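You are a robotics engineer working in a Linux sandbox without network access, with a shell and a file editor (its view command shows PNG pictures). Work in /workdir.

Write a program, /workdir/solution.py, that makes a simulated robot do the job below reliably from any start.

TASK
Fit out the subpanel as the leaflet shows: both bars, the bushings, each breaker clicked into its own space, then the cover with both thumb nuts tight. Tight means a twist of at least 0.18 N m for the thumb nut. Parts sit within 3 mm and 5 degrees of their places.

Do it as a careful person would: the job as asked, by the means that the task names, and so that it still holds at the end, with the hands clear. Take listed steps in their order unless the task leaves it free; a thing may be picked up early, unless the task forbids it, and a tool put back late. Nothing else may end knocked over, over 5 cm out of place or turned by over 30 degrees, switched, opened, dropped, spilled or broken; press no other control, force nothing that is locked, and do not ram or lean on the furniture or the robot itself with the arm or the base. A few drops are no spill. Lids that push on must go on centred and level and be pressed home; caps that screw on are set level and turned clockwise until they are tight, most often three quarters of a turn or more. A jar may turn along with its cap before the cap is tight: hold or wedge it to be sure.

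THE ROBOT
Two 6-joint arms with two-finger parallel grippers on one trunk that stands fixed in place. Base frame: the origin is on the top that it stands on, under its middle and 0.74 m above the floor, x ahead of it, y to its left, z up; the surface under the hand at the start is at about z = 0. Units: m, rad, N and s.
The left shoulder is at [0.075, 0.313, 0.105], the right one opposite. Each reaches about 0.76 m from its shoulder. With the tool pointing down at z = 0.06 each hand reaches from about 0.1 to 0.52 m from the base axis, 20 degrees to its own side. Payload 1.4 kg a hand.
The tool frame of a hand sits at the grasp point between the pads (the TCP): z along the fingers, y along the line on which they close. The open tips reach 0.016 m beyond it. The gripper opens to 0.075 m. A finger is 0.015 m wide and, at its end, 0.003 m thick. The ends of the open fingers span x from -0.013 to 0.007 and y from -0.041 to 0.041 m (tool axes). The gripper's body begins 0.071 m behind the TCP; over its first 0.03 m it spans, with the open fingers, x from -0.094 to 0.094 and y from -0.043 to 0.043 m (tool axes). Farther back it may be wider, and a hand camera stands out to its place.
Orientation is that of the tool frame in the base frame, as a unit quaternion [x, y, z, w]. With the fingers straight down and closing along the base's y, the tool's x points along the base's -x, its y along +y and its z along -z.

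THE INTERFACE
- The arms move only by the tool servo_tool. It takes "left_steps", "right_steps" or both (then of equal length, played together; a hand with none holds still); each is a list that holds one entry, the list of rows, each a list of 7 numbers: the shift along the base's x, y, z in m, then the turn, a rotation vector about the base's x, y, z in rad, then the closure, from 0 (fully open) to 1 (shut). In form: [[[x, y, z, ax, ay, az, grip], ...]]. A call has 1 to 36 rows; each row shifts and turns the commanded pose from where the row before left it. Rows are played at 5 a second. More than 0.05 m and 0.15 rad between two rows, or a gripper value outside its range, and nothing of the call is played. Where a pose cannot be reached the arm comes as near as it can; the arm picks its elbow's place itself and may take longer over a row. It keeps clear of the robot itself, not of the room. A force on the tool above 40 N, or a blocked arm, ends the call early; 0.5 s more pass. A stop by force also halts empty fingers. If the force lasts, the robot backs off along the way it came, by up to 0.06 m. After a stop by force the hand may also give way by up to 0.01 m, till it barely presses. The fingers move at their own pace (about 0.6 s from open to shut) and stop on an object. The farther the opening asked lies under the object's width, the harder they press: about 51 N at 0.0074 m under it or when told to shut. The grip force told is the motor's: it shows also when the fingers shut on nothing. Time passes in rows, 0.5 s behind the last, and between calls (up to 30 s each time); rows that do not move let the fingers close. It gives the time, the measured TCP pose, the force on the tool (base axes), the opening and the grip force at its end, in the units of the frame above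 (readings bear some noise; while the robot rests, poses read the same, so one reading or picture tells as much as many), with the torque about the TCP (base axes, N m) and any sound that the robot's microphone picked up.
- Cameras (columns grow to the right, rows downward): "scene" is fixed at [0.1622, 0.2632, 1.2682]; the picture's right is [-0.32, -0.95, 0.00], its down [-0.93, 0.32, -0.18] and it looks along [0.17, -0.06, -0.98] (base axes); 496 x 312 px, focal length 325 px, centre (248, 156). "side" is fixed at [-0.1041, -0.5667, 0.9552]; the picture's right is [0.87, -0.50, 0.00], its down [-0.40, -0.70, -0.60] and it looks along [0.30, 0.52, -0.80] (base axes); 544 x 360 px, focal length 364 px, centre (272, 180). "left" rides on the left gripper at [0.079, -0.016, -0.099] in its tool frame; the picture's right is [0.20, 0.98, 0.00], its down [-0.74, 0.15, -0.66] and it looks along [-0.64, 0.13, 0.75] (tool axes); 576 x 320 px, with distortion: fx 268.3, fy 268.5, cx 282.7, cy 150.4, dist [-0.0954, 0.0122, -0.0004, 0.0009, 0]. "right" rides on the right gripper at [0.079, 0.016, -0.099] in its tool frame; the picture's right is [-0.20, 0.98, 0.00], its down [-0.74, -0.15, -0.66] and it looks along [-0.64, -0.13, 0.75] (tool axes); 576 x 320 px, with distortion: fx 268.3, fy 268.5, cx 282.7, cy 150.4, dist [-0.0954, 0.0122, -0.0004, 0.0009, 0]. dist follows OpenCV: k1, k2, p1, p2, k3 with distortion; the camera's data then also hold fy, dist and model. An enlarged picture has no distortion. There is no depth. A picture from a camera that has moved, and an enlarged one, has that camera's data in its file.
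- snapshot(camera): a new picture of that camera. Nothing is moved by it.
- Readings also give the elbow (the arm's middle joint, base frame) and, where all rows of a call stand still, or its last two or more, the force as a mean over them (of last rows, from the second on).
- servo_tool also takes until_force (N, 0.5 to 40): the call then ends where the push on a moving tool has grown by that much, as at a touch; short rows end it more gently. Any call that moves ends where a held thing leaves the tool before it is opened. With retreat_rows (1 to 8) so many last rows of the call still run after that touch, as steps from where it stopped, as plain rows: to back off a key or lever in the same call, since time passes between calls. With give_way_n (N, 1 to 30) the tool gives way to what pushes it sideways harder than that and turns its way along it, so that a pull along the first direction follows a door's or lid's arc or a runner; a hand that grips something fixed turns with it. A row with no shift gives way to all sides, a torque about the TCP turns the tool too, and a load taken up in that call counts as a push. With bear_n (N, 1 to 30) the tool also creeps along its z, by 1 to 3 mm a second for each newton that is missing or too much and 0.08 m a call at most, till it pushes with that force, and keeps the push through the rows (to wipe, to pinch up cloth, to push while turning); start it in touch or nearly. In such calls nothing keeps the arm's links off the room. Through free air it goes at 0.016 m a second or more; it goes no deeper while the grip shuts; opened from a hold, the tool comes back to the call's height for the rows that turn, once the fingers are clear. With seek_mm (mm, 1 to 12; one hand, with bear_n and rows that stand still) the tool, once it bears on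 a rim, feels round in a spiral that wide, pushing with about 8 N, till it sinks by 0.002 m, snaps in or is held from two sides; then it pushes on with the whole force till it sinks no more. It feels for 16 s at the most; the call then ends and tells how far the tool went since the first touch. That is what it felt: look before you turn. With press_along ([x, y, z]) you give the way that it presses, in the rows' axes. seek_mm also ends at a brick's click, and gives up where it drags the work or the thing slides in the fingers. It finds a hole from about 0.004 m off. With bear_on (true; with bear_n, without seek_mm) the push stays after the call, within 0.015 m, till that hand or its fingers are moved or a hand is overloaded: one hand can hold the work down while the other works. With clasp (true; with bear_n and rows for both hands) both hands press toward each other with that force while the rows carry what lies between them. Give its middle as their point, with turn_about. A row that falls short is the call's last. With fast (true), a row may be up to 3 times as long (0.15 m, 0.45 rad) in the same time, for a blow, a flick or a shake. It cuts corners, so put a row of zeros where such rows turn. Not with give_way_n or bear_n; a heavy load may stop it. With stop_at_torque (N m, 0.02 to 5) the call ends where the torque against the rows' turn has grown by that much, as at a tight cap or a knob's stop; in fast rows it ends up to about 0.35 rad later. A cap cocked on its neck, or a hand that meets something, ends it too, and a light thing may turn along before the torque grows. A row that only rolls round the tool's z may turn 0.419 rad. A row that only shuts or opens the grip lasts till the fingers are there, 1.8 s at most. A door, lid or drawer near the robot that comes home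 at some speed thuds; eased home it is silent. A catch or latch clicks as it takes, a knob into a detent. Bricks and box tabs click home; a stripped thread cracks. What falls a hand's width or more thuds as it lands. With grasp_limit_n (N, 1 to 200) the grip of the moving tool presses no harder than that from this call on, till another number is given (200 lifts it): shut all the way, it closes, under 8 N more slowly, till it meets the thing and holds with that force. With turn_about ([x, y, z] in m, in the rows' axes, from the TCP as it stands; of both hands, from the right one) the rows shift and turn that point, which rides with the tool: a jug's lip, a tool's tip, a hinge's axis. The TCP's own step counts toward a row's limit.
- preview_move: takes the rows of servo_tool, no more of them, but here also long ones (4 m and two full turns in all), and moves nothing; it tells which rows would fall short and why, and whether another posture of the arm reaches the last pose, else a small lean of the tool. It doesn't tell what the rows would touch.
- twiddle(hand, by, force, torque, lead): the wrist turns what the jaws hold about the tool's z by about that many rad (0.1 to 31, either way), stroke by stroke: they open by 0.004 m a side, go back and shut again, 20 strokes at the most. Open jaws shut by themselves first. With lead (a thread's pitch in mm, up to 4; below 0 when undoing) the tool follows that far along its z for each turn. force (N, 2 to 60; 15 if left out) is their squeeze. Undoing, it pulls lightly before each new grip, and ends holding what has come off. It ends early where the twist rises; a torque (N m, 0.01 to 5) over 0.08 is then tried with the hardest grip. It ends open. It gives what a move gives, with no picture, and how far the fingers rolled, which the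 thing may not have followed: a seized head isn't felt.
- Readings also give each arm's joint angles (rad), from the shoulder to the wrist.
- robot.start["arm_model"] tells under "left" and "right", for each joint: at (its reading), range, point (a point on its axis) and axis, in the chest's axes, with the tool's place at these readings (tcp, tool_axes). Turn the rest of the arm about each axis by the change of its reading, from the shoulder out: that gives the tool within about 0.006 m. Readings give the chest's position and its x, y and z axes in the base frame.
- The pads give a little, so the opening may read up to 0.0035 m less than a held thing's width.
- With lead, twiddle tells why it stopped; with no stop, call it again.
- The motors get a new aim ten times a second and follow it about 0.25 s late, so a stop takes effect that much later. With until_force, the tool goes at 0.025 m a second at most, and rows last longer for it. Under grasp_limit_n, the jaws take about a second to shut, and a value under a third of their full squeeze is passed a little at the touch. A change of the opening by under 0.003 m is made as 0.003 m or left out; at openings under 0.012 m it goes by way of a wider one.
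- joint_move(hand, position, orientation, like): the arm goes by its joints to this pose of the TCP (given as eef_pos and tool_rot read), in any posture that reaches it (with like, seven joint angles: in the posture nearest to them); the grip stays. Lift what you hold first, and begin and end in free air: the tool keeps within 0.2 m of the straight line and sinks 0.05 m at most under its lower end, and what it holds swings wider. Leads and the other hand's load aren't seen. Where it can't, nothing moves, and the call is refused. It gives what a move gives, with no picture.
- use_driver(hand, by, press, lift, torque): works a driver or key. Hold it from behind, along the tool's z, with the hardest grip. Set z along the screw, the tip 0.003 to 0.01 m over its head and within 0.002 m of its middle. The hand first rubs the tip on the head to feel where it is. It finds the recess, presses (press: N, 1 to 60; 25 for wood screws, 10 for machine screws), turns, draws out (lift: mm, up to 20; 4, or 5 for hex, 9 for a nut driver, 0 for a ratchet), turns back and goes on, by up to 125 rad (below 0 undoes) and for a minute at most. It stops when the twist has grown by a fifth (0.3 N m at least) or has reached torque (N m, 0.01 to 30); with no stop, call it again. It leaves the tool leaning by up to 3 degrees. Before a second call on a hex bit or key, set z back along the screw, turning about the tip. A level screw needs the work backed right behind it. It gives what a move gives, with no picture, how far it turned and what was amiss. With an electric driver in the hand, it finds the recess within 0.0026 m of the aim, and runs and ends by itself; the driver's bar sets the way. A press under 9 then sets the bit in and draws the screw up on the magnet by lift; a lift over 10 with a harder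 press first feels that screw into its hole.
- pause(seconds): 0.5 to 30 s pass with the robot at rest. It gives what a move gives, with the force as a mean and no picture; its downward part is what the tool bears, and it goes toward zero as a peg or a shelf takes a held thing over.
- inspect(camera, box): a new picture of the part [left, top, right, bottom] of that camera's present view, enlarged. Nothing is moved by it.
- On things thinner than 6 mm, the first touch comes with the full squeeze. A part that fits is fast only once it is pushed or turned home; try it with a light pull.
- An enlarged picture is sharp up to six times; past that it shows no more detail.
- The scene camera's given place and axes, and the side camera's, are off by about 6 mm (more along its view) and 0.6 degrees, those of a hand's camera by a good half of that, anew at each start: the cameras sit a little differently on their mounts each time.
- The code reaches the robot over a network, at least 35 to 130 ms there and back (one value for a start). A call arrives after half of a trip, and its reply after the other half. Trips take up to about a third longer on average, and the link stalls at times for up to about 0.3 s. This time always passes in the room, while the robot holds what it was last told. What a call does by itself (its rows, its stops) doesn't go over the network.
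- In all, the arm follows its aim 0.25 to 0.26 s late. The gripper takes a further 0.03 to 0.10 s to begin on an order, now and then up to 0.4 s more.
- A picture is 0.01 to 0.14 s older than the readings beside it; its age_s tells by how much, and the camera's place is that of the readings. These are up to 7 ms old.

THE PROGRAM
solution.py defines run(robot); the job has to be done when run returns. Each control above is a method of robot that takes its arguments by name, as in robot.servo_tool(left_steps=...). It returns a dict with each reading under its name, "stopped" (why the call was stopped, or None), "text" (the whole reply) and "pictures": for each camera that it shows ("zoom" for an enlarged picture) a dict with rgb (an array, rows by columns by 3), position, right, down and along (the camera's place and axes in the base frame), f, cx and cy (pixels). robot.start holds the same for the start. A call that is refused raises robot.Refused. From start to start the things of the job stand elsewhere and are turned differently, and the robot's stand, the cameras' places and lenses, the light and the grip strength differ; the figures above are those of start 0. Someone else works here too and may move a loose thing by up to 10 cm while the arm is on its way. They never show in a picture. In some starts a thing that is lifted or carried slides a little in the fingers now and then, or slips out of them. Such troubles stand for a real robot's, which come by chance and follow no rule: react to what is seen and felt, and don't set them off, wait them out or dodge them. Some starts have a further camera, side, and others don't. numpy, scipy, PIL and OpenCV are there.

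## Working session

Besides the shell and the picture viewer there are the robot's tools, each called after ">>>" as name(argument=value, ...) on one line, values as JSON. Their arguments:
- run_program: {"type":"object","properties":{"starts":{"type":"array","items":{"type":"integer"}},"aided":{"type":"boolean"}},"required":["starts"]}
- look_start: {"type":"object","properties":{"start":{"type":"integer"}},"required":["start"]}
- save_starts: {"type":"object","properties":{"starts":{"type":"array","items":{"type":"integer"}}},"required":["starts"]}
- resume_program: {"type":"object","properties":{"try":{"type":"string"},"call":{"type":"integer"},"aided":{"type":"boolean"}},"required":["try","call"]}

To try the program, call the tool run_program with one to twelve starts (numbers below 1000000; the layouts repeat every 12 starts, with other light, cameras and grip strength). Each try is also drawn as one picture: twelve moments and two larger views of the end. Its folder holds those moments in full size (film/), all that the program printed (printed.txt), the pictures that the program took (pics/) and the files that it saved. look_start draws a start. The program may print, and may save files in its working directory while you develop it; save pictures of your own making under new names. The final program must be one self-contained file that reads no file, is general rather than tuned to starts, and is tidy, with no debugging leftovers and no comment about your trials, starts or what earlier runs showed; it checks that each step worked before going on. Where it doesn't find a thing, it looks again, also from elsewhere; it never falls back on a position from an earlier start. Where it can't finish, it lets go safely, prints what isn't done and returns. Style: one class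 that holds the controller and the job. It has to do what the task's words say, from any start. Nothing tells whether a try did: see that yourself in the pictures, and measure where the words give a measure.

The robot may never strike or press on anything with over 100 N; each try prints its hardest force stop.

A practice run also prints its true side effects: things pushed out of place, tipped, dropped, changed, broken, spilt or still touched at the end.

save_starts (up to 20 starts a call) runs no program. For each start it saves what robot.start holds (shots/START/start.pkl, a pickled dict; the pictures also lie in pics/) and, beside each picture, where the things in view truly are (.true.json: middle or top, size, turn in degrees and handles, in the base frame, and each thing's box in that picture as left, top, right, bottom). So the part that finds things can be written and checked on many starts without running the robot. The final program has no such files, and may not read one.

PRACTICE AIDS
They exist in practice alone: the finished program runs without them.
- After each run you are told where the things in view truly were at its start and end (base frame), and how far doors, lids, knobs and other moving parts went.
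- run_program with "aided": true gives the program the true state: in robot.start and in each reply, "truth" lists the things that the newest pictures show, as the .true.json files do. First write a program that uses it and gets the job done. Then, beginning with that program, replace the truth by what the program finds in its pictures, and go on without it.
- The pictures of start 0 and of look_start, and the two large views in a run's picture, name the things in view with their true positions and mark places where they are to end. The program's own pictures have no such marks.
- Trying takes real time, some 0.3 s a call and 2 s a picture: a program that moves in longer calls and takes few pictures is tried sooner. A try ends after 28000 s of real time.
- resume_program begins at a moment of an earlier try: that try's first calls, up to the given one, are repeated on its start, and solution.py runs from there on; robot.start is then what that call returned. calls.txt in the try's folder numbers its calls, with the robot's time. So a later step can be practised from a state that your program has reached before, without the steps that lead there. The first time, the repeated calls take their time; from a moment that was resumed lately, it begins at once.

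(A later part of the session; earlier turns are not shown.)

```bash
cd /workdir/dev; cat harness.py; cat full.py sab.py sm.sh ed.py
```

```text
import pickle, time, os, traceback, json
np.set_printoptions(precision=4, suppress=True, linewidth=200)
def _f(x, n=1): return '[' + ' '.join('%.*f' % (n, v) for v in np.ravel(x)) + ']'
def _p(x): return _f(np.asarray(x)[:3] / MM) + _f(np.degrees(np.asarray(x)[3:]))
def _short(k): return ''.join(w[:2] for w in k.name.split())
_print = print
def print(*a, **k):
    if 'file' in k or __name__ == '__main__' or str(a[0]).startswith(('Not', 'The', 'EXC', 'FAILED', '>')): _print(*a, **k)
class Spy:
    def __init__(s, robot): s._r = robot; s.start = robot.start; s.Refused = robot.Refused; s.calls = 0; s.truth = None; s.pics = 0
    def __getattr__(s, name):
        def call(**kw):
            s.calls += 1; r = getattr(s._r, name)(**kw); s.pics += name == 'inspect'
            if r.get('truth') is not None: s.truth = r['truth']
            return r
        return call
class _P(pickle.Pickler):
    def persistent_id(s, o): return o.name if isinstance(o, NS) and hasattr(o, 'yaws') else None
class _U(pickle.Unpickler):
    def persistent_load(s, n): return KINDS[n]
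class Dev(Fitter):
    SAVE, LIMIT, SAME = True, 2600, 9
    def __init__(self, robot, state=None):
        self.out = open('log.txt', 'w'); self.t0 = time.time(); self.shown = None; self.npic = 0; spy = Spy(robot)
        if state:
            d = _U(open(state, 'rb')).load(); spy.calls = d.pop('calls'); self.__dict__.update(d); self.robot = spy; [vars(a).setdefault('astray', False) for a in self.arms]; vars(self).setdefault('rng', np.random.default_rng(0)); vars(self).setdefault('backdrop', None); vars(self).setdefault('troubled', True); [vars(t).setdefault('flat', t.parent is None and self.on_table(t.kind, t.T)) for t in self.things]
        else: super().__init__(spy)
    def log(self, *a):
        print('%4d %5.0f' % (self.robot.calls, self.reply.get('time_s', -1)), *a, file=self.out, flush=True)
    def mark(self, tag):
        self.flush(); d = {k: v for k, v in self.__dict__.items() if k not in ('out', 'robot', 'shown', 't0', 'npic', 'persist')}
        d['reply'] = {k: v for k, v in self.reply.items() if k != 'pictures'}; d['calls'] = self.robot.calls
        _P(open('state_%d.pkl' % self.robot.calls, 'wb')).dump(d); self.log('== MARK', tag, 'real %.0f cpu %.0f pics %d rss %d' % (time.time() - self.t0, time.process_time(), self.robot.pics, __import__('resource').getrusage(0).ru_maxrss / 1000))
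    def flush(self):
        if self.shown is not None:
            n, v, marks = self.shown; self.shown = None; sc = 1 if v.source is self.scene else 1.5
            im = cv2.resize(v.rgb[..., ::-1], None, fx=sc, fy=sc, interpolation=cv2.INTER_CUBIC)
            cs, _ = cv2.findContours(v.blind, cv2.RETR_LIST, cv2.CHAIN_APPROX_SIMPLE); cv2.polylines(im, [(c * sc).astype(np.int32) for c in cs], True, (255, 128, 0), 1)
            for uv, col in marks:
                for u in uv: cv2.circle(im, tuple(np.round(((u + .5) * sc - .5) * 8).astype(int)), 5, col, -1, cv2.LINE_AA, 3)
            cv2.putText(im, str(n), (4, 16), 0, 0.55, (255, 0, 255), 2); os.makedirs('ov', exist_ok=True); cv2.imwrite('ov/%d.jpg' % n, im, [cv2.IMWRITE_JPEG_QUALITY, 88])
    def picture(self, source, around=None):
        self.flush(); v = super().picture(source, around); self.shown = (self.robot.calls, v, [])
        self.log('PIC', source.name, 'f %.0f' % v.f)
        if self.SAVE:
            os.makedirs('raw', exist_ok=True)
            _P(open('raw/%d.pkl' % self.robot.calls, 'wb')).dump(dict(jpg=cv2.imencode('.jpg', v.rgb, [cv2.IMWRITE_JPEG_QUALITY, 97, cv2.IMWRITE_JPEG_SAMPLING_FACTOR, cv2.IMWRITE_JPEG_SAMPLING_FACTOR_444])[1], T=v.T, f=v.f, c=v.c, blind=cv2.imencode('.png', v.blind)[1], source=source.name,
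                tool=None if source is self.scene else self.tool(source), gap=getattr(source, 'gap', 0), truth=self.robot.truth,
                things=[(t.kind, self.place_of(t), 'table' if t.parent is None else 'box' if t.parent is self.box else 'hand', (lambda H: H @ self.P @ H.T)(self.sensitivity(v, t))) for t in self.things]))
        return v
    def true_error(self, thing):
        c = apply(self.place_of(thing), thing.kind.shape.centre); tr = [t for t in self.robot.truth or [] if thing.kind.name in t['name'].replace('double ', '')]
        if not tr: return ''
        t = min(tr, key=lambda t: norm(c - t['centre'])); return 'true-err ' + _f((c - t['centre']) / MM, 0) + ' tilt %s' % t['tilt']
    def observe(self, v, thing):
        old, eye = self.place_of(thing), v.T; f = super().observe(v, thing); s = thing.kind.shape
        if distance(old, self.place_of(thing))[1] > 150: self.log('  FLIP', thing.kind.name); return f
        if f.count:
            w = NS(**{**vars(v), 'T': eye}); self.shown and self.shown[2].append((pixels(w, apply(f.T, s.edge[seen_edges(w, s, f.T, self.covering(w, thing))])), (0, 255, 0) if f.seen else (0, 0, 255)))
            j = getattr(f, 'verdict', None)
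            self.log('  obs', _short(thing.kind), 'T' if thing.parent is None else 'B' if thing.parent is self.box else 'H', f.seen, 'n%d m%.2f s%.0f' % (f.count, f.match, getattr(f, 'surprise', -1)), _p(apart(s, f.T, old)), 'j%.2f sh%.2f' % (j.score, j.shown) if j else '', self.true_error(thing))
        return f
    def play(self, a, poses, origin=None, **o):
        r0 = a.read; r = super().play(a, poses, origin, **o); pickle.dump((a.name, r0, np.array(poses[-3:]), a.read, a.force, r, o), open('moves.pkl', 'ab')); txt = self.reply['text']
        odd = [l for l in txt.split('\n') if not l.startswith(('left', 'right', 'time_s', 'chest', 'truth', 'stopped'))]
        self.log('  mv', a.name[0], len(poses), _f(self.tool(a)[:3, 3] / MM), 'miss', _p(np.r_[a.read[:3, 3] - poses[-1][:3, 3], rotvec(a.read @ inv(poses[-1]))]), 'F', _f(a.force, 0), 'gap %.1f' % (a.gap / MM), 'tz %.2f' % self.reply[a.name + '_ft_torque'][2] if 'stop_at_torque' in o else '', o or '', (r or '')[:90], ' '.join(odd)[:300])
        if not r and not o and distance(a.read, poses[-1])[0] > 0.008 and a.force[2] < 8: self.log('  TEXT', _f(a.q, 3), _f(self.reply[a.name + '_joint angles'], 3), [l[:400] for l in txt.split('\n') if not l.startswith(('left_', 'right_', 'time_s', 'chest', 'truth'))])
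        if r and 'left the tool' in r: self.log('DROP', a.held and a.held.kind.name, _f(self.tool(a)[:3, 3] / MM, 0), 'box', _f(self.box.T[:2, 3] / MM, 0), r[:20], 'of', len(poses))
        return r
    def take(self, a, thing, g):
        self.log('TAKE', thing.kind.name, a.name, 'axis', g.axis, 'odd' * g.odd, 'lean %.0f' % np.degrees(np.arccos(np.clip(-(self.place_of(thing) @ g.pick)[2, 2], -1, 1))), _f(self.place_of(thing)[:3, 3] / MM, 0))
        r = super().take(a, thing, g); self.log('  in hand vs grasp', _p(untwist(thing.T @ g.G))) if r else self.log('  REPLAN'); return r
    def plan_shift(self, thing):
        a, g = super().plan_shift(thing); g and self.log('DRAG', thing.kind.name, a.name, 'top' if g.on_top else 'side', _f(thing.T[:3, 3] / MM, 0), _f(g.direction, 1), 'z', _f((thing.T @ g.G)[:3, 2], 2), 'open %.0f' % (g.opening / MM), 'cost %.2f' % g.cost); return a, g
    def shift(self, thing):
        r = super().shift(thing); self.log('  DRAGGED', r, _f(thing.T[:3, 3] / MM, 0), thing.lost, self.true_error(thing)); return r
    def poke(self, thing, bar):
        self.log('POKE', _f(thing.T[:3, 3] / MM, 0)); r = super().poke(thing, bar); self.log('  DRAGGED poke', r, _f(thing.T[:3, 3] / MM, 0), thing.lost, self.true_error(thing)); return r
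    def held_back(self, a, Q):
        r = super().held_back(a, Q); r and self.log('  HELDBACK', r, 'of', len(Q), 'leeway %.1f' % (self.leeway(a, Q, a.gap).min() / MM)); return r
    def put_down(self, a, place):
        self.log('PUT', _f(place[:3, 3] / MM, 0)); super().put_down(a, place)
    def where(self, thing, seat, tag=''):
        d, r = self.misfit(thing, seat); self.log('  FIT', tag, _f(d), _f(r))
    def enter(self, a, seat, entry, height):
        self.where(a.held, seat, 'lined'); super().enter(a, seat, entry, height); self.where(a.held, seat, 'entered')
    def press(self, a, force):
        r = super().press(a, force); self.log('  PRESS', r); return r
    def sits(self, a, thing, *d):
        r = super().sits(a, thing, *d); self.where(thing, thing.seat, 'sits %s' % r); return r
    def tell_from_twins(self, v, thing):
        r = super().tell_from_twins(v, thing); r and self.log('  TWIN', thing.kind.name, _f(self.place_of(thing)[2, :3]), self.true_error(thing)); return r
    def push_home(self, thing):
        self.log('PUSH'); return super().push_home(thing)
    def hand_over(self, thing, parent, place, doubt):
        if parent is thing.parent and parent in self.arms: self.log('  SLID', _p(apart(thing.kind.shape, place, self.place_of(thing))))
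        super().hand_over(thing, parent, place, doubt)
    def adopt(self, v, found):
        self.log('  ADOPT', found.kind.name, _f(found.T[:3, 3] / MM, 0), 'up', _f(found.T[2, :3]), 'score %.2f' % found.score); return super().adopt(v, found)
    def recover(self):
        if self.reply['time_s'] > self.LIMIT: raise TimeoutError('dev limit')
        self.log('RECOVER'); super().recover()
    def persist(self, what, work, *args):
        def logged(*a):
            try: work(*a)
            except Exception as e:
                self.log('!! TROUBLE', what, repr(e)[:300]); seen.append(repr(e))
                if len(seen) >= self.SAME and len(set(seen[-self.SAME:])) == 1: raise StopIteration
                raise
        self.log('STEP', what); seen = []
        try: r = super().persist(what, logged, *args)
        except StopIteration: r = False
        self.mark('done ' + what if r else 'FAILED ' + what); return r
    def cal(self):
        for a in self.arms: l = self.x[a.slot]; self.log('CAL', a.name, _f(np.degrees(l[:10]), 2), _p(l[BASE]), _p(l[MOUNT]))
        self.log('CAL scene', _p(self.x[self.scene.slot]), 'box', _p(untwist(self.box.T)))
def guarded(body, robot, state=None):
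    F = Dev(robot, state)
    try: body(F)
    except Exception as e:
        F.log(traceback.format_exc()); print('EXC', repr(e)[:200])
    F.mark('end')
def body(F):
    persist = F.persist; failed = []
    def go_on(what, work, *args):
        if what.startswith('tight') and failed and 'nut' in failed[-1] or what.endswith('nut') and any('cover' in f for f in failed): return True
        if not persist(what, work, *args):
            print('FAILED', what); failed.append(what)
            if any(a.held for a in F.arms): persist('withdraw', F.withdraw)
        return True
    F.persist = go_on
    try: F.work()
    finally: del F.persist; F.cal()
def run(robot): guarded(body,robot)
class Sab(Dev):
    LIMIT, SAME, TRIES = 4200, 4, 7
    def line_up(self, a, seat, entry):
        key = (a.held.kind.name, tuple(np.round(seat[:2, 3], 3))); done = vars(self).setdefault('dropped', set())
        rng = vars(self).setdefault('luck', np.random.default_rng(int(os.getcwd().split('start')[-1])))
        if key not in done and rng.random() < SHARE[_START // 1000].get(a.held.kind.family, 0):
            T0 = self.held_at(a, seat, entry)
            for _ in range(200):
                T = T0.copy(); T[:3, :3] = rz(rng.uniform(-30, 30))[:3, :3] @ T[:3, :3]
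                T[:3, 3] = apply(self.box.T, np.array([rng.uniform(-0.1, 0.09), rng.uniform(-0.15, 0.15), 0]))
                T[2, 3] += rng.uniform(0.08, 0.11) + 0.02 * (a.held.kind.name in ('nut', 'cover')) - apply(T @ a.held.T, a.held.kind.shape.corners)[:, 2].min()
                q, m = inverse(a.base, T)
                if m > 0.15 and self.room(a, q[None], OPEN, beside=self.parking(self.other(a)))[0][0] > 0.01: break
            self.travel(a, q); done.add(key); self.log('DROP sabotage', a.held.kind.name, 'in box at', _f(apply(inv(self.box.T), T[:3, 3]) / MM, 0))
            self.set_fingers(a, min(a.gap + 0.02, OPEN)); self.set_fingers(a, 0.0)
            raise RuntimeError('sabotage')
        done.add(key); super().line_up(a, seat, entry)
    def recover(self):
        self.count = vars(self).get('count', 0) + 1
        if self.count > self.TRIES: raise StopIteration
        super().recover()
    def persist(self, *a):
        self.count = 0; return super().persist(*a)
_locate = locate
def locate(views, shapes, k, patch, rng):
    t = time.process_time(); f = _locate(views, shapes, k, patch, rng); F = _F[0]
    os.makedirs('loc', exist_ok=True); n = F.robot.calls
    _P(open('loc/%d.pkl' % n, 'wb')).dump(dict(k=k, patch=patch, T=f.T, score=f.score, truth=F.robot.truth, things=[(t.kind, F.place_of(t)) for t in F.things if not t.lost],
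        views=[dict(rgb=v.rgb, T=v.T, f=v.f, c=v.c, blind=v.blind) for v in views], backdrop=F.backdrop.astype(np.float16), sil=F.silhouettes(views[0])))
    F.log('  LOCATE', k.name, 'score %.2f' % f.score, _f(apply(inv(F.box.T) @ f.T, k.shape.centre) / MM, 0), 'up', _f(f.T[2, :3]), F.true_error(NS(kind=k, T=f.T, parent=None)), 'cpu %.0f' % (time.process_time() - t)); return f
_F = []
def guarded(body, robot, state=None):
    F = (Sab if _START >= 1000 else Dev)(robot, state); _F.append(F)
    try: body(F)
    except Exception as e:
        F.log(traceback.format_exc()); print('EXC', repr(e)[:200])
    F.mark('end')
_go_on = body
def body(F):
    if _START < 1000: return _go_on(F)
    try: F.work()
    finally: F.cal()
_START = int(os.getcwd().split('start')[-1])
SHARE = {1: dict(breaker=0.5, bushing=0.2, nut=0.6), 2: dict(cover=1, nut=0.6), 3: dict(bar=1, bushing=0.6)}
#!/bin/bash
# summary of a run: repeated troubles are counted
for d in "$@"; do for f in /workdir/runs/$d*/log.txt; do echo "== $f"; grep -h "LOCATE\|TWIN\|PUSH\|TROUBLE\|DROP\|FLIP\|FAILED\|SLID\|MARK end\|Traceback\|sits False" $f | sed 's/!! TROUBLE //; s/fitting the //; s/RuntimeError//; s/== MARK //' | cut -c1-${W:-120} | awk '{k=$0; sub(/^ *[0-9]+ +[0-9]+ /,"",k); if(k==p){n++}else{if(n)printf(" x%d",n+1); if(NR>1)print ""; printf("%s",$0); n=0}; p=k} END{if(n)printf(" x%d",n+1); print ""}' | head -${N:-25}; done; done
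import glob
def sub(f,a,b,n=1):
    f=glob.glob(f'/workdir/src/{f}_*.py')[0] if len(f)==1 else f
    s=open(f).read(); assert s.count(a)>=1,(f,a); open(f,'w').write(s.replace(a,b,n))
def method(f,name,new):
    """replace a whole def (method or function) by name"""
    import re
    f=glob.glob(f'/workdir/src/{f}_*.py')[0]; s=open(f).read()
    m=re.search(r'^( *)def %s\(.*?(?=\n\n+(?:\1)?[^\s]|\n\n+ {0,4}(?:def |@|# ---)|\n*\Z)'%name,s,re.S|re.M); assert m,name
    open(f,'w').write(s[:m.start()]+new.strip('\n')+s[m.end():])
```

```bash
cd /workdir/runs; grep -E "TAKE|TROUBLE|ADOPT|LOCATE|FLIP|TWIN|DROP|POKE|PUT|SLID|STEP" 057_start301/log.txt | awk '$1+0>=380 && $1+0<=520' | cut -c1-200 | head -40; head -3 057_start301/log.txt | cut -c1-200
```

```text
 380   514 TAKE yellow breaker left axis 0  lean 12 [260 -72 0]
 394   542 DROP yellow breaker [326 164 195] box [293 148] stopped in row 11 (l of 15
 394   542 !! TROUBLE fitting the yellow breaker RuntimeError('the left arm was held up on its way: stopped in row 11 (left hand): the held thing left the tool; the commanded pose is now the measured 
 411   563   LOCATE yellow breaker score 2.68 [26 -3 32] up [0.1 -1.0 -0.1] true-err [-3 -1 -1] tilt 103 cpu 6
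 411   563   ADOPT yellow breaker [348 126 37] up [0.1 -1.0 -0.1] score 2.68
 411   563 TAKE yellow breaker right axis 2 odd lean 31 [348 126 37]
 416   594   FLIP yellow breaker
 416   594 TAKE yellow breaker right axis 2 odd lean 36 [348 126 40]
 428   613 !! TROUBLE fitting the yellow breaker RuntimeError('the fingers did not close on the yellow breaker')
 446   636   LOCATE yellow breaker score 2.74 [28 -4 30] up [0.1 -1.0 -0.1] true-err [-2 -1 -2] tilt 103 cpu 5
 446   636   ADOPT yellow breaker [349 125 36] up [0.1 -1.0 -0.1] score 2.74
 446   636 TAKE yellow breaker left axis 2 odd lean 23 [349 125 36]
 449   652   FLIP yellow breaker
 449   652 TAKE yellow breaker left axis 2 odd lean 14 [349 125 39]
 460   674 PUT [134 128 12]
 467   682 !! TROUBLE fitting the yellow breaker RuntimeError('the left hand was held up: stopped in row 1 (left hand): the force on the tool passed its limit at 44 N (the readings are from after the 
 477   683 PUT [236 -127 12]
 487   698 TAKE yellow breaker right axis 0  lean 36 [234 -129 12]
 493   717   FLIP yellow breaker
 493   717 TAKE yellow breaker right axis 0  lean 30 [232 -127 12]
 502   726 PUT [100 128 0]
 510   739 TAKE yellow breaker left axis 0  lean 0 [100 129 0]
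   0     0 STEP finding the things
   9     0 PIC scene f 1068
   9     0   ADOPT leaflet [666 128 0] up [0.0 0.0 1.0] score 2.69
```

```bash
cd /workdir/runs; awk '$1+0>=411 && $1+0<=478' 057_start301/log.txt | grep -v "PIC" | cut -c1-210 | head -80
```

```text
 411   563   obs bo T True n1188 m0.62 s0 [-0.2 -0.2 -0.4][-0.1 -0.1 -0.1]  
 411   563   obs co T None n220 m0.78 s1 [0.8 -0.1 -0.0][-0.1 -0.1 -0.0] j1.89 sh0.24 true-err [-3 -1 1] tilt 2
 411   563   obs whbr T True n133 m0.90 s0 [-0.2 -0.4 -0.2][0.0 -0.0 -0.2] j2.02 sh0.61 true-err [-1 -2 0] tilt 90
 411   563   LOCATE yellow breaker score 2.68 [26 -3 32] up [0.1 -1.0 -0.1] true-err [-3 -1 -1] tilt 103 cpu 6
 411   563   ADOPT yellow breaker [348 126 37] up [0.1 -1.0 -0.1] score 2.68
 411   563 TAKE yellow breaker right axis 2 odd lean 31 [348 126 37]
 412   583   mv l 28 [-190.1 640.6 232.1] miss [1.3 -1.2 0.1][0.1 -0.1 -0.3] F [-2 1 2] gap 74.7    
 413   584   mv r 1 [-207.4 -649.7 237.4] miss [0.0 0.1 0.0][-0.0 -0.0 -0.0] F [0 0 0] gap 69.9    
 415   594   mv r 43 [308.1 134.1 93.3] miss [-0.8 -0.1 0.9][-0.0 0.2 0.3] F [1 2 1] gap 69.9    
 416   594   obs bo T True n810 m0.69 s1 [0.4 -0.7 0.1][-0.0 0.1 -0.1]  
 416   594   obs yebr T True n237 m0.63 s5 [0.6 -0.9 1.6][-0.4 -5.8 -0.4]  true-err [-3 -2 1] tilt 103
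 416   594   FLIP yellow breaker
 416   594   obs co T True n354 m0.61 s0 [0.7 0.1 0.6][-0.0 0.0 -0.1] j1.58 sh0.43 true-err [-3 -1 1] tilt 2
 416   594   obs whbr T None n84 m0.80 s0 [-0.0 -0.1 -0.0][-0.0 0.1 -0.0] j1.82 sh0.29 true-err [-1 -2 0] tilt 90
 416   594   REPLAN
 416   594 TAKE yellow breaker right axis 2 odd lean 36 [348 126 40]
 417   602   mv r 1 [307.9 134.3 92.9] miss [-0.2 -0.1 -0.4][-0.0 -0.0 -0.0] F [1 1 0] gap 69.9    
 418   603   mv r 5 [316.4 151.7 96.8] miss [0.2 -0.7 -0.0][0.4 0.0 -0.5] F [-0 1 0] gap 69.9    
 419   603   obs bo T True n570 m0.68 s7 [-0.9 -0.0 -0.8][-0.0 0.2 0.4]  
 419   603   obs yebr T True n140 m0.72 s2 [-1.4 0.2 0.2][-0.0 -1.1 -0.8]  true-err [-4 -2 1] tilt 103
 419   603   obs co T True n413 m0.62 s1 [-0.9 -0.1 -0.9][-0.1 0.1 0.2] j1.47 sh0.43 true-err [-3 -1 1] tilt 2
 419   603   obs whbr T None n71 m0.78 s1 [0.3 0.6 -0.1][0.0 0.0 0.1] j1.78 sh0.23 true-err [-1 -2 0] tilt 90
 420   603   obs yebr T True n118 m0.72 s1 [0.4 0.4 -0.4][-0.4 -1.0 -0.2]  true-err [-4 -2 1] tilt 103
 421   606   mv r 2 [318.3 149.7 72.6] miss [-0.2 -0.8 -1.4][-0.3 -0.2 0.4] F [2 4 0] gap 75.0  {'until_force': 22}  
 422   607   mv r 2 [321.2 149.5 60.9] miss [-0.1 0.8 3.0][-0.2 -0.1 0.0] F [1 0 2] gap 75.0  {'until_force': 20}  
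 423   607   mv r 1 [320.9 149.2 58.3] miss [-0.4 0.5 0.4][-0.2 -0.1 0.0] F [-0 -0 -0] gap 75.0  {'until_force': 20}  
 424   608   mv r 1 [322.8 147.0 51.0] miss [0.5 -0.9 -1.1][0.1 0.0 -0.1] F [1 2 0] gap 75.0    
 425   609   mv r 1 [322.3 147.6 50.8] miss [-0.0 -0.4 -1.2][-0.0 -0.0 -0.2] F [-1 -2 -0] gap 75.0    
 426   610   mv r 1 [322.4 149.4 51.6] miss [0.1 1.9 0.8][0.2 0.0 0.1] F [0 1 2] gap 68.3    
 427   612   mv r 1 [322.5 149.2 51.4] miss [0.1 -0.2 -0.2][-0.0 -0.0 0.0] F [-0 -0 0] gap 71.3    
 428   613   mv r 3 [314.9 155.4 93.8] miss [0.1 0.9 -2.5][0.0 0.0 0.3] F [-0 -1 -0] gap 71.3    
 428   613 !! TROUBLE fitting the yellow breaker RuntimeError('the fingers did not close on the yellow breaker')
 428   613 RECOVER
 429   614   mv r 3 [315.2 155.1 126.5] miss [0.4 -0.4 2.6][0.3 -0.1 -0.0] F [-0 -2 -1] gap 71.3    
 431   624   mv r 42 [-206.8 -651.9 233.8] miss [-1.3 -1.3 -1.2][0.4 0.4 -0.1] F [2 3 -2] gap 71.3    
 440   624   obs bo T True n2233 m0.77 s0 [-0.3 0.1 1.4][-0.1 0.0 -0.0]  
 440   624   obs co T True n973 m0.85 s0 [0.0 -0.1 0.2][0.1 0.1 0.0] j2.21 sh1.00 true-err [-3 -1 1] tilt 2
 440   624   obs yebr T True n354 m0.87 s0 [0.1 -0.0 -0.2][-0.1 0.0 -0.0] j2.27 sh1.00 true-err [-1 -3 0] tilt 90
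 440   624   obs whbr T True n352 m0.81 s0 [0.1 -0.0 -0.1][0.0 -0.0 0.0] j2.07 sh1.00 true-err [-1 -2 0] tilt 90
 440   624   obs whbr T True n349 m0.82 s0 [0.1 -0.1 -0.3][0.0 -0.0 0.0] j2.05 sh1.00 true-err [-0 -3 0] tilt 90
 440   624   obs blbr T True n308 m0.88 s0 [-0.0 -0.0 0.0][0.0 0.0 0.0] j2.22 sh1.00 true-err [-1 -2 0] tilt 90
 440   624   obs nu T True n101 m0.78 s0 [-0.0 -0.0 -0.0][0.0 0.0 -0.5] j2.15 sh1.00 true-err [-1 -1 -0] tilt 0
 440   624   obs nu T True n101 m0.78 s0 [-0.0 0.0 -0.0][-0.0 -0.0 -0.4] j2.16 sh1.00 true-err [-2 -2 -0] tilt 0
 440   624   obs yebr T True n262 m0.91 s0 [0.0 -0.1 -0.2][-0.1 0.0 0.1] j2.36 sh1.00 true-err [-1 -4 0] tilt 90
 441   631   mv l 27 [337.1 187.1 158.6] miss [-2.2 2.7 -0.4][0.5 -0.4 -0.3] F [0 0 0] gap 74.7    
 442   631   obs bo T True n1265 m0.73 s1 [-0.1 -0.9 0.4][-0.1 -0.0 -0.1]  
 442   631   obs co T None n98 m0.79 s0 [0.2 -0.0 -0.4][-0.0 -0.0 -0.0] j1.91 sh0.11 true-err [-3 -1 1] tilt 2
 442   631   obs whbr T True n292 m0.89 s1 [-0.2 -0.7 -0.3][0.1 -0.0 -0.2] j2.24 sh1.00 true-err [-1 -2 0] tilt 90
 443   634   mv l 9 [386.6 134.3 144.7] miss [0.4 -2.0 0.6][-0.6 -0.2 0.1] F [1 -0 1] gap 74.7    
 444   634   obs bo T True n1367 m0.73 s0 [-0.1 -0.3 0.3][-0.1 0.1 0.0]  
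 444   634   obs whbr T None n104 m0.82 s1 [0.0 -0.5 0.2][-0.0 0.0 0.0] j1.75 sh0.27 true-err [-1 -2 0] tilt 90
 444   634   obs blbr T None n52 m0.89 s1 [0.2 -0.1 -0.6][0.0 -0.1 0.0] j1.63 sh0.21 true-err [-1 -2 0] tilt 90
 445   636   mv l 9 [238.6 148.3 161.1] miss [0.7 -1.2 1.5][-0.3 0.3 0.5] F [1 -0 1] gap 74.7    
 446   636   obs bo T True n1204 m0.62 s0 [-0.2 0.0 -0.2][-0.1 -0.1 -0.1]  
 446   636   obs co T None n215 m0.78 s0 [0.4 -0.0 0.1][-0.1 -0.1 -0.0] j1.90 sh0.23 true-err [-3 -1 1] tilt 2
 446   636   obs whbr T True n140 m0.94 s0 [-0.0 -0.2 -0.1][-0.0 -0.0 -0.1] j2.09 sh0.65 true-err [-1 -2 0] tilt 90
 446   636   LOCATE yellow breaker score 2.74 [28 -4 30] up [0.1 -1.0 -0.1] true-err [-2 -1 -2] tilt 103 cpu 5
 446   636   ADOPT yellow breaker [349 125 36] up [0.1 -1.0 -0.1] score 2.74
 446   636 TAKE yellow breaker left axis 2 odd lean 23 [349 125 36]
 447   650   mv l 1 [238.5 148.5 160.4] miss [0.2 -0.3 -0.8][0.4 -0.1 -0.4] F [-1 0 0] gap 69.7    
 448   652   mv l 7 [308.2 135.8 93.0] miss [-1.4 0.5 -0.5][-0.4 0.1 0.1] F [-2 2 -1] gap 69.7    
 449   652   obs bo T True n841 m0.72 s2 [0.9 0.2 0.5][0.1 -0.0 -0.1]  
 449   652   obs yebr T True n245 m0.71 s6 [0.5 0.2 2.7][1.2 -6.6 -0.0]  true-err [-2 -1 -0] tilt 103
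 449   652   FLIP yellow breaker
 449   652   obs co T None n206 m0.65 s0 [0.8 0.1 -0.1][-0.1 -0.0 -0.1] j1.72 sh0.25 true-err [-3 -1 1] tilt 2
 449   652   obs whbr T True n108 m0.88 s0 [0.2 0.2 0.2][0.1 -0.0 0.0] j2.06 sh0.51 true-err [-1 -2 0] tilt 90
 449   652   REPLAN
 449   652 TAKE yellow breaker left axis 2 odd lean 14 [349 125 39]
 450   660   mv l 1 [308.6 136.0 92.9] miss [0.6 -0.3 -0.2][0.1 0.0 -0.1] F [0 -1 0] gap 72.7    
 451   667   mv l 30 [325.1 157.9 97.7] miss [0.9 0.6 1.7][0.1 0.1 0.2] F [-0 -1 1] gap 72.7    
 452   667   obs bo T True n857 m0.82 s0 [-0.0 -0.0 0.3][0.0 -0.1 -0.0]  
 452   667   obs yebr T True n249 m0.76 s2 [-0.1 -0.6 0.3][-1.0 -2.2 -1.2]  true-err [-2 -1 0] tilt 103
 452   667   obs whbr T True n369 m0.92 s1 [0.1 -0.3 -0.4][-0.1 0.1 -0.3] j2.30 sh1.00 true-err [-1 -2 0] tilt 90
 453   667   obs yebr T True n249 m0.72 s2 [0.2 -0.1 -0.1][-0.7 -2.1 0.0]  true-err [-2 -1 0] tilt 103
 454   669   mv l 3 [325.2 154.4 72.7] miss [-0.5 -1.1 -0.9][-0.1 0.3 -0.1] F [1 1 1] gap 72.7  {'until_force': 22}  
 455   670   mv l 2 [328.6 152.9 57.4] miss [0.4 -0.6 -0.3][-0.2 0.0 0.0] F [-1 -0 1] gap 72.7  {'until_force': 20}  
 456   671   mv l 1 [328.3 155.2 51.8] miss [-0.9 2.4 0.1][0.3 0.0 -0.0] F [-1 -1 2] gap 72.7    
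 457   672   mv l 1 [328.1 154.3 50.4] miss [-1.1 1.5 -1.3][0.6 0.3 -0.2] F [-3 1 1] gap 72.7    
 458   673   mv l 1 [328.1 155.3 50.3] miss [0.0 1.0 -0.1][-0.0 -0.0 0.2] F [-0 -1 4] gap 63.3    
 459   674   mv l 2 [327.0 155.9 78.8] miss [3.6 -2.9 -1.2][-0.6 -0.5 -0.1] F [1 0 -3] gap 63.3    
```

```bash
cd /workdir/dev; export OMP_NUM_THREADS=1 OPENBLAS_NUM_THREADS=1; cat ov.py; python3 ov.py 57_301:415,416,448,449,459,464 3 0.7; ls ../runs/057_start301/ov | awk -F. '$1>=405 && $1<=495' | sort -n | tr '\n' ' '
```

```text
import sys,glob; sys.path.insert(0,'/workdir'); import mont,cv2
# usage: ov.py run:call,call run:call ... [cols scale]
fs=[]; rest=[]
for a in sys.argv[1:]:
    if ':' in a:
        r,cs=a.split(':'); n,s=r.split('_'); fs+=[cv2.imread(f'/workdir/runs/{int(n):03d}_start{s}/ov/{c}.jpg') for c in cs.split(',')]
    else: rest.append(float(a))
mont.mont([f for f in fs if f is not None],'/workdir/v/a.png',int(rest[0]) if rest else 2,rest[1] if len(rest)>1 else 0.8)
407.jpg 409.jpg 411.jpg 416.jpg 419.jpg 420.jpg 440.jpg 442.jpg 444.jpg 446.jpg 449.jpg 452.jpg 453.jpg 460.jpg 463.jpg 464.jpg 477.jpg 479.jpg 480.jpg 492.jpg 493.jpg 495.jpg [ WARN:0@0.007] global loadsave.cpp:275 findDecoder imread_('/workdir/runs/057_start301/ov/415.jpg'): can't open/read file: check file path/integrity
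[ WARN:0@0.010] global loadsave.cpp:275 findDecoder imread_('/workdir/runs/057_start301/ov/448.jpg'): can't open/read file: check file path/integrity
[ WARN:0@0.012] global loadsave.cpp:275 findDecoder imread_('/workdir/runs/057_start301/ov/459.jpg'): can't open/read file: check file path/integrity
```

```bash
cd /workdir/dev; python3 ov.py 57_301:420,453,460,464,480,493 3 0.6; awk '$1+0>=459 && $1+0<=496' ../runs/057_start301/log.txt | grep -v "PIC\|obs [bcwn]" | cut -c1-230 | head -50
```

```text
 459   674   mv l 2 [327.0 155.9 78.8] miss [3.6 -2.9 -1.2][-0.6 -0.5 -0.1] F [1 0 -3] gap 63.3    
 460   674   obs yebr H True n178 m0.43 s28 [-4.9 -1.0 6.9][-6.9 4.8 -0.7]  true-err [-5 -2 0] tilt 123
 460   674   REPLAN
 460   674 PUT [134 128 12]
 462   678   mv l 15 [107.0 140.4 70.8] miss [1.6 -2.5 1.1][0.0 -0.3 -0.3] F [1 -1 -0] gap 63.3    
 464   678   obs yebr H True n182 m0.43 s17 [-1.1 3.0 2.7][-2.2 -0.8 0.5]  true-err [-5 -3 3] tilt 112
 465   680   mv l 4 [106.1 139.9 34.6] miss [0.4 -0.1 1.5][-0.4 0.1 0.2] F [-0 -1 6] gap 63.3    
 466   681   mv l 1 [105.3 141.0 32.1] miss [-0.4 1.2 6.0][0.5 0.3 -0.1] F [2 -8 27] gap 63.3    
 467   682   mv l 1 [104.8 141.0 33.9] miss [-0.9 1.2 7.8][0.5 0.3 -0.1] F [1 -4 15] gap 63.3   stopped in row 1 (left hand): the force on the tool passed its limit at 44 N (the readings stops so far: 1, the hardest at 44 N
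 467   682 !! TROUBLE fitting the yellow breaker RuntimeError('the left hand was held up: stopped in row 1 (left hand): the force on the tool passed its limit at 44 N (the readings are from after the stop); the commanded pose is n
 467   682 RECOVER
 468   683   mv l 3 [105.0 140.1 58.4] miss [0.1 -1.0 -5.6][-0.1 -0.2 -0.0] F [1 -0 -2] gap 63.3    stops so far: 1, the hardest at 44 N
 477   683   obs yebr T True n354 m0.84 s0 [0.0 -0.0 -0.2][-0.1 0.0 0.0] j2.22 sh1.00 true-err [-1 -3 0] tilt 90
 477   683   obs yebr T True n262 m0.91 s0 [0.0 -0.1 -0.1][-0.1 0.0 0.0] j2.37 sh1.00 true-err [-1 -4 0] tilt 90
 477   683 PUT [236 -127 12]
 478   690   mv l 25 [247.0 -152.2 68.0] miss [-0.6 3.2 -0.3][0.5 0.1 0.0] F [2 -4 -0] gap 63.3    stops so far: 1, the hardest at 44 N
 479   690   obs yebr T True n324 m0.75 s4 [0.6 1.2 -0.4][-0.1 -0.3 0.2] j2.07 sh0.99 true-err [-1 -3 0] tilt 90
 480   690   obs yebr H True n183 m0.48 s5 [0.2 -0.7 0.5][0.4 0.9 0.3]  true-err [2 -3 3] tilt 111
 481   692   mv l 3 [248.7 -155.4 34.5] miss [0.8 -0.3 1.6][-0.2 0.2 0.0] F [0 -2 -1] gap 63.3    stops so far: 1, the hardest at 44 N
 482   693   mv l 1 [247.0 -156.9 31.7] miss [-0.8 -1.6 5.9][-1.0 0.1 -0.1] F [2 -0 11] gap 63.3    stops so far: 1, the hardest at 44 N
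 483   694   mv l 1 [246.8 -156.9 30.8] miss [-1.0 -1.6 5.0][-0.5 0.4 -0.2] F [-2 5 12] gap 63.3    stops so far: 1, the hardest at 44 N
 484   695   mv l 3 [246.2 -157.0 32.6] miss [-1.6 -1.6 10.8][-1.4 0.8 -0.1] F [-2 4 3] gap 63.3  {'until_force': 10} stopped in row 3 (left hand): the force on the tool changed by as much as was asked; the c stops so far: 1, the 
 485   697   mv l 1 [246.9 -158.0 33.9] miss [0.7 -0.7 0.9][-0.4 -0.0 0.0] F [1 -0 2] gap 71.3    stops so far: 1, the hardest at 44 N
 486   698   mv l 3 [245.9 -155.5 72.8] miss [-0.3 1.3 -6.3][0.8 -0.1 -0.1] F [-0 -1 -2] gap 71.3    stops so far: 1, the hardest at 44 N
 487   698   mv l 1 [246.6 -156.7 80.0] miss [0.6 0.4 1.1][0.3 -0.2 0.0] F [-0 1 -2] gap 71.3    stops so far: 1, the hardest at 44 N
 487   698 TAKE yellow breaker right axis 0  lean 36 [234 -129 12]
 489   709   mv l 43 [-192.0 641.5 234.5] miss [-0.3 -0.3 1.1][-0.3 -0.5 0.2] F [-3 3 2] gap 71.3    stops so far: 1, the hardest at 44 N
 490   710   mv r 1 [-206.7 -651.9 234.1] miss [0.1 -0.1 0.0][-0.0 -0.0 -0.0] F [0 0 0] gap 50.4    stops so far: 1, the hardest at 44 N
 491   717   mv r 29 [277.0 -174.6 68.4] miss [-1.2 -1.0 1.6][-0.3 -0.2 0.5] F [1 -0 1] gap 50.4    stops so far: 1, the hardest at 44 N
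 492   717   obs yebr T True n279 m0.80 s3 [-2.6 3.2 0.1][0.3 0.2 0.2] j2.01 sh1.00 true-err [-0 -2 0] tilt 90
 492   717   obs yebr T None n70 m0.89 s1 [-0.3 0.6 0.5][0.2 0.2 0.1] j1.92 sh0.16 true-err [-1 -4 0] tilt 90
 492   717   obs yebr T True n94 m0.83 s0 [-0.4 0.0 0.3][-0.1 0.0 -0.0] j1.81 sh0.36 true-err [0 -4 0] tilt 90
 493   717   obs yebr T True n274 m0.83 s1 [-0.1 -0.0 0.2][0.3 0.2 0.1]  true-err [-0 -2 0] tilt 90
 493   717   FLIP yellow breaker
 493   717   REPLAN
 493   717 TAKE yellow breaker right axis 0  lean 30 [232 -127 12]
 494   720   mv r 5 [276.6 -171.0 65.9] miss [0.3 0.1 -1.0][0.6 0.7 0.0] F [2 -0 -1] gap 50.4    stops so far: 1, the hardest at 44 N
 495   720   obs yebr T True n216 m0.93 s0 [0.0 -0.1 0.1][0.0 -0.0 0.1] j2.21 sh1.00 true-err [-0 -2 0] tilt 90
 495   720   obs yebr T None n59 m0.88 s1 [-0.1 0.3 0.2][0.1 0.1 0.0] j1.93 sh0.11 true-err [-1 -3 0] tilt 90
 495   720   obs yebr T None n93 m0.86 s0 [-0.1 -0.1 0.3][-0.1 -0.0 0.0] j1.80 sh0.34 true-err [0 -4 0] tilt 90
 496   720   obs yebr T True n216 m0.91 s0 [-0.1 0.0 0.2][0.2 0.1 0.0]  true-err [-0 -2 0] tilt 90
```

View /workdir/v/a.png

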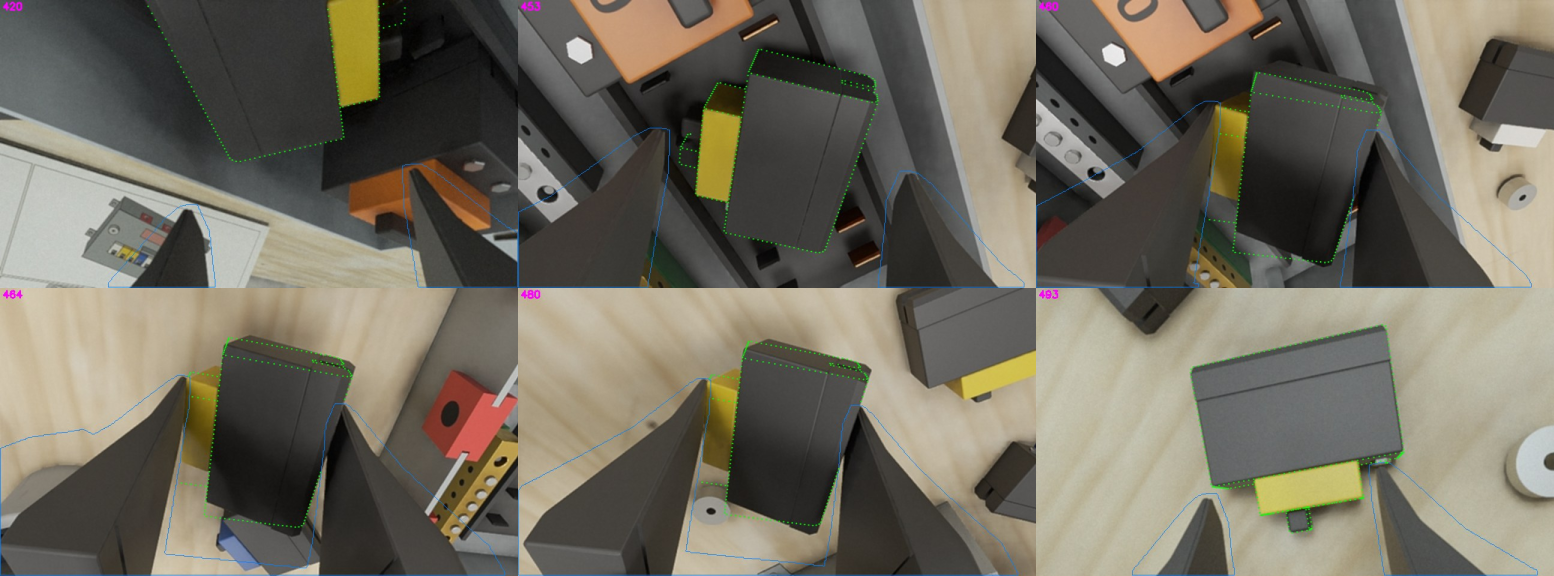

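```bash
cd /workdir/runs; grep -E "TAKE|TROUBLE|ADOPT|LOCATE|FLIP|TWIN|DROP|POKE|PUT|SLID|STEP|DRAG|HELDBACK" 057_start310/log.txt | awk '$1+0>=60 && $1+0<=300' | cut -c1-190 | head -50
```

```text
  73   141   ADOPT neutral bar [353 250 0] up [0.0 -0.0 1.0] score 1.90
  73   141 STEP getting at the things
  73   141 POKE [126 -370 0]
  73   141 TAKE neutral bar left axis 1  lean 40 [353 250 0]
  84   176 PUT [420 -177 0]
  94   189 TAKE neutral bar right axis 1  lean 20 [420 -178 0]
 111   228   TWIN neutral bar [0.7 -0.0 -0.7] true-err [0 -1 -1] tilt 46
 111   228 !! TROUBLE getting at the things RuntimeError('the neutral bar sits otherwise in the fingers')
 112   230 PUT [420 -178 18]
 115   238   TWIN neutral bar [0.0 0.0 1.0] true-err [2 2 4] tilt 5
 115   238 !! TROUBLE getting at the things RuntimeError('the neutral bar sits otherwise in the fingers')
 116   240 PUT [440 -118 0]
 127   258 POKE [125 -372 0]
 127   258 TAKE neutral bar right axis 1  lean 30 [440 -116 0]
 136   288 PUT [480 -558 0]
 141   299 DROP neutral bar [479 -550 31] box [246 -299] stopped in row 1 (ri of 1
 141   299 !! TROUBLE getting at the things RuntimeError('the right hand was held up: stopped in row 1 (right hand): the held thing left the tool; the commanded pose is now the measured one'
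 142   300 DRAG nut right top [125 -372 0] [-0.1 -1.0 0.0] z [-0.07 -0.14 -0.99] open 0 cost 4.04
 168   340   DRAGGED True [125 -372 0] False true-err [2 1 -0] tilt 0
 168   340 DRAG nut right top [125 -372 0] [0.1 -1.0 0.0] z [-0.05 -0.03 -1.00] open 0 cost 4.31
 193   370   DRAGGED True [127 -382 0] False true-err [2 1 -0] tilt 0
 193   370 DRAG nut right side [127 -382 0] [-0.3 -0.9 0.0] z [-0.12 -0.17 -0.98] open 38 cost 2.28
 195   381   HELDBACK 1 of 19 leeway -4.0
 195   381 !! TROUBLE getting at the things RuntimeError('the right arm finds no clear way')
 196   382 DRAG nut right top [127 -382 0] [-0.2 -1.0 0.0] z [-0.04 -0.20 -0.98] open 0 cost 4.24
 221   425   DRAGGED True [125 -391 0] False true-err [2 1 -0] tilt 0
 221   425 DRAG nut right side [125 -391 0] [0.0 -1.0 0.0] z [-0.05 0.07 -1.00] open 0 cost 1.93
 222   425   HELDBACK 1 of 8 leeway -1.9
 222   425 !! TROUBLE getting at the things RuntimeError('the right arm finds no clear way')
 223   439 DRAG nut right top [125 -391 0] [0.0 -1.0 0.0] z [-0.02 -0.14 -0.99] open 0 cost 3.86
 247   480   DRAGGED True [127 -407 0] False true-err [2 1 -0] tilt 0
 247   480 DRAG nut right side [127 -407 0] [-0.4 -0.9 0.0] z [-0.03 -0.31 -0.95] open 37 cost 2.00
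 261   512   DRAGGED True [119 -421 0] False true-err [2 1 -0] tilt 0
 261   512 DRAG nut right side [119 -421 0] [0.1 -1.0 0.0] z [-0.18 -0.02 -0.98] open 56 cost 1.66
 278   543   DRAGGED True [121 -437 0] False true-err [1 -0 -0] tilt 0
 278   543 STEP fitting the neutral bar
 288   552 TAKE neutral bar right axis 1  lean 10 [480 -557 -0]
 291   561   ADOPT neutral bar [536 -583 7] up [-0.0 1.0 -0.0] score 1.88
 291   561 !! TROUBLE fitting the neutral bar RuntimeError('the neutral bar is not where it was')
```

```bash
cd /workdir/runs; grep -E "TAKE|TROUBLE|ADOPT|LOCATE|FLIP|TWIN|DROP|POKE|PUT|SLID|STEP|DRAG|HELDBACK" 057_start310/log.txt | awk '$1+0>=640 && $1+0<=790' | cut -c1-190 | head -50;  awk '$1+0>=345 && $1+0<=362' 057_start308/log.txt | grep -v "PIC\|obs [bcwny]" | cut -c1-220 | tail -22
```

```text
 652   997 PUT [260 -719 0]
 653  1000 DROP orange breaker [239 -704 185] box [247 -299] stopped in row 8 (ri of 22
 653  1000 !! TROUBLE fitting the orange breaker RuntimeError('the right arm was held up on its way: stopped in row 8 (right hand): the held thing left the tool; the commanded pose is now th
 663  1004   ADOPT white breaker [438 -563 12] up [-0.0 -1.0 0.0] score 2.13
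 670  1026   LOCATE orange breaker score 3.06 [114 -369 33] up [0.7 -0.0 -0.7] true-err [3 -0 0] tilt 139 cpu 6
 670  1026   ADOPT orange breaker [381 -655 59] up [0.7 -0.0 -0.7] score 3.06
 670  1026 TAKE orange breaker right axis 1  lean 38 [381 -655 59]
 683  1049   FLIP orange breaker
 683  1049 !! TROUBLE fitting the orange breaker RuntimeError('the orange breaker sits otherwise in the fingers')
 693  1050 PUT [440 -414 37]
 702  1065 TAKE orange breaker right axis 1  lean 50 [441 -413 37]
 713  1078 PUT [440 -379 0]
 716  1085   FLIP orange breaker
 716  1085 !! TROUBLE fitting the orange breaker RuntimeError('the orange breaker sits otherwise in the fingers')
 726  1089 PUT [440 -319 0]
 737  1108 TAKE orange breaker right axis 0  lean 6 [440 -319 0]
 740  1113   ADOPT orange breaker [447 -294 -0] up [0.0 -0.0 1.0] score 2.19
 740  1113 !! TROUBLE fitting the orange breaker RuntimeError('the orange breaker is not where it was')
 750  1120 TAKE orange breaker right axis 0  lean 6 [447 -293 -0]
 763  1139 DROP orange breaker [444 -293 94] box [247 -299] stopped in row 1 (ri of 17
 763  1139 !! TROUBLE fitting the orange breaker RuntimeError('the right arm was held up on its way: stopped in row 1 (right hand): the held thing left the tool; the commanded pose is now th
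 773  1145 TAKE orange breaker right axis 0  lean 18 [451 -294 0]
 346   490   mv l 8 [293.8 357.0 160.1] miss [1.6 -3.0 0.7][-0.7 -0.3 -0.4] F [1 0 1] gap 74.8    
 348   494   mv l 15 [252.3 419.0 148.9] miss [0.5 0.9 0.7][0.1 -0.3 0.6] F [0 -2 -1] gap 74.8    
 349   494   LOCATE orange breaker score 1.69 [49 58 55] up [-0.0 0.1 1.0] true-err [-5 6 -4] tilt 0 cpu 6
 349   494   ADOPT orange breaker [336 413 21] up [-0.0 0.1 1.0] score 1.69
 349   494 TAKE orange breaker left axis 0  lean 4 [336 413 21]
 350   502   mv l 1 [252.6 419.1 149.1] miss [-0.1 0.2 -0.2][-0.2 0.0 -0.2] F [-1 -2 -1] gap 49.8    
 351   506   mv l 15 [339.6 412.6 131.3] miss [0.4 -1.4 -0.3][-0.6 -0.2 0.2] F [0 1 0] gap 49.8    
 352   506   obs orbr T True n412 m0.80 s4 [0.3 -1.3 2.6][-0.8 -4.1 -0.3]  true-err [-5 4 -2] tilt 0
 353   506   obs orbr T True n412 m0.76 s0 [-0.2 0.0 0.6][-0.1 -0.2 -0.0]  true-err [-5 5 -1] tilt 0
 354   508   mv l 2 [335.4 414.2 111.2] miss [-1.3 1.6 0.3][0.8 0.7 0.0] F [2 0 2] gap 65.8  {'until_force': 22}  
 355   509   mv l 2 [336.3 412.3 94.7] miss [-0.5 -0.4 -0.1][-0.2 -0.1 -0.2] F [3 0 0] gap 65.8  {'until_force': 20}  
 356   510   mv l 1 [336.9 412.3 89.5] miss [0.1 -0.4 0.7][-0.1 -0.2 -0.1] F [-0 -0 -0] gap 65.8    
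 357   511   mv l 1 [337.0 412.4 89.0] miss [0.1 0.1 -0.5][0.0 0.1 -0.2] F [-0 -1 1] gap 39.5    
 358   512   mv l 2 [338.0 411.7 103.4] miss [1.1 -0.5 -3.0][0.0 0.1 0.0] F [-0 -0 -3] gap 39.5    
 359   512   mv l 2 [342.0 415.8 121.7] miss [-13.7 -3.7 2.1][-0.9 2.6 0.6] F [-4 -1 -5] gap 39.5    
 359   512   TEXT [0.261 0.235 1.573 1.322 -0.030 0.871] [-0.262 0.236 0.000 1.573 1.321 1.600 -0.871] ["left joints allow a turn about the tool's z of: [1.047, -3.142]"]
 360   513   mv l 1 [343.8 416.2 121.1] miss [-11.9 -3.4 1.4][-1.0 3.1 0.5] F [-4 -0 -0] gap 39.5    
 360   513   TEXT [0.260 0.250 1.558 1.331 -0.031 0.871] [-0.260 0.248 0.000 1.559 1.332 1.602 -0.871] ["left joints allow a turn about the tool's z of: [1.047, -3.142]"]
 360   513 !! TROUBLE fitting the orange breaker RuntimeError('the left hand was held up: None')
 360   513 RECOVER
```

```bash
cd /workdir/dev; ls ../runs/057_start310/ov | awk -F. '$1>=94 && $1<=118' | sort -n | tr '\n' ' '; python3 ov.py 57_310:107,111,115,683,716,715 3 0.6; awk '$1+0>=104 && $1+0<=116' ../runs/057_start310/log.txt | grep -v "obs [bcwy]" | cut -c1-200
```

```text
100.jpg 101.jpg 107.jpg 111.jpg 114.jpg 115.jpg  104   215   mv r 1 [410.1 -143.4 19.7] miss [-0.3 -0.0 -0.8][0.0 0.0 0.1] F [-1 -0 2] gap 40.3    
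 105   216   mv r 1 [410.4 -144.1 19.8] miss [0.4 -0.7 0.2][0.0 -0.0 -0.1] F [-2 -1 0] gap 13.3    
 106   217   mv r 2 [411.4 -142.7 45.0] miss [1.1 1.4 -4.6][-0.0 0.0 0.1] F [-0 -0 -2] gap 13.3    
 107   217 PIC right f 363
 107   217   obs neba H True n217 m0.75 s1 [0.4 0.6 0.7][0.7 0.2 -0.3]  true-err [1 2 2] tilt 0
 107   217   in hand vs grasp [-0.1 -0.1 -0.4][-0.0 -0.2 0.1]
 110   228   mv r 46 [126.1 -385.6 124.5] miss [0.6 1.5 3.4][0.1 -0.1 0.2] F [2 0 0] gap 13.3    
 111   228 PIC right f 360
 111   228   TWIN neutral bar [0.7 -0.0 -0.7] true-err [0 -1 -1] tilt 46
 111   228   obs neba H True n59 m0.79 s0 [-0.1 -0.0 -0.4][-0.0 0.0 -0.0]  true-err [0 -1 -1] tilt 46
 111   228 !! TROUBLE getting at the things RuntimeError('the neutral bar sits otherwise in the fingers')
 111   228 RECOVER
 112   230   mv r 3 [126.2 -387.2 153.9] miss [-0.4 -1.6 -0.5][-0.2 0.2 -0.4] F [0 1 -2] gap 13.3    
 112   230 PUT [420 -178 18]
 113   238   mv r 34 [399.6 -145.7 69.6] miss [-2.6 1.9 1.9][0.7 0.2 0.0] F [0 0 1] gap 13.3    
 114   238 PIC right f 228
 114   238   obs grba T True n397 m0.68 s0 [0.6 0.2 -0.3][0.1 0.1 -0.0] j1.76 sh0.90 true-err [1 4 1] tilt 0
 115   238 PIC right f 398
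 115   238   TWIN neutral bar [0.0 0.0 1.0] true-err [2 2 4] tilt 5
 115   238   obs neba H True n219 m0.75 s1 [0.2 0.1 -1.6][0.8 0.4 -0.2]  true-err [2 2 4] tilt 5
 115   238 !! TROUBLE getting at the things RuntimeError('the neutral bar sits otherwise in the fingers')
 115   238 RECOVER
 116   240   mv r 3 [400.2 -145.8 95.8] miss [0.2 -0.1 -2.7][0.2 -0.0 -0.0] F [-1 -0 -1] gap 13.3    
 116   240 PUT [440 -118 0]
```

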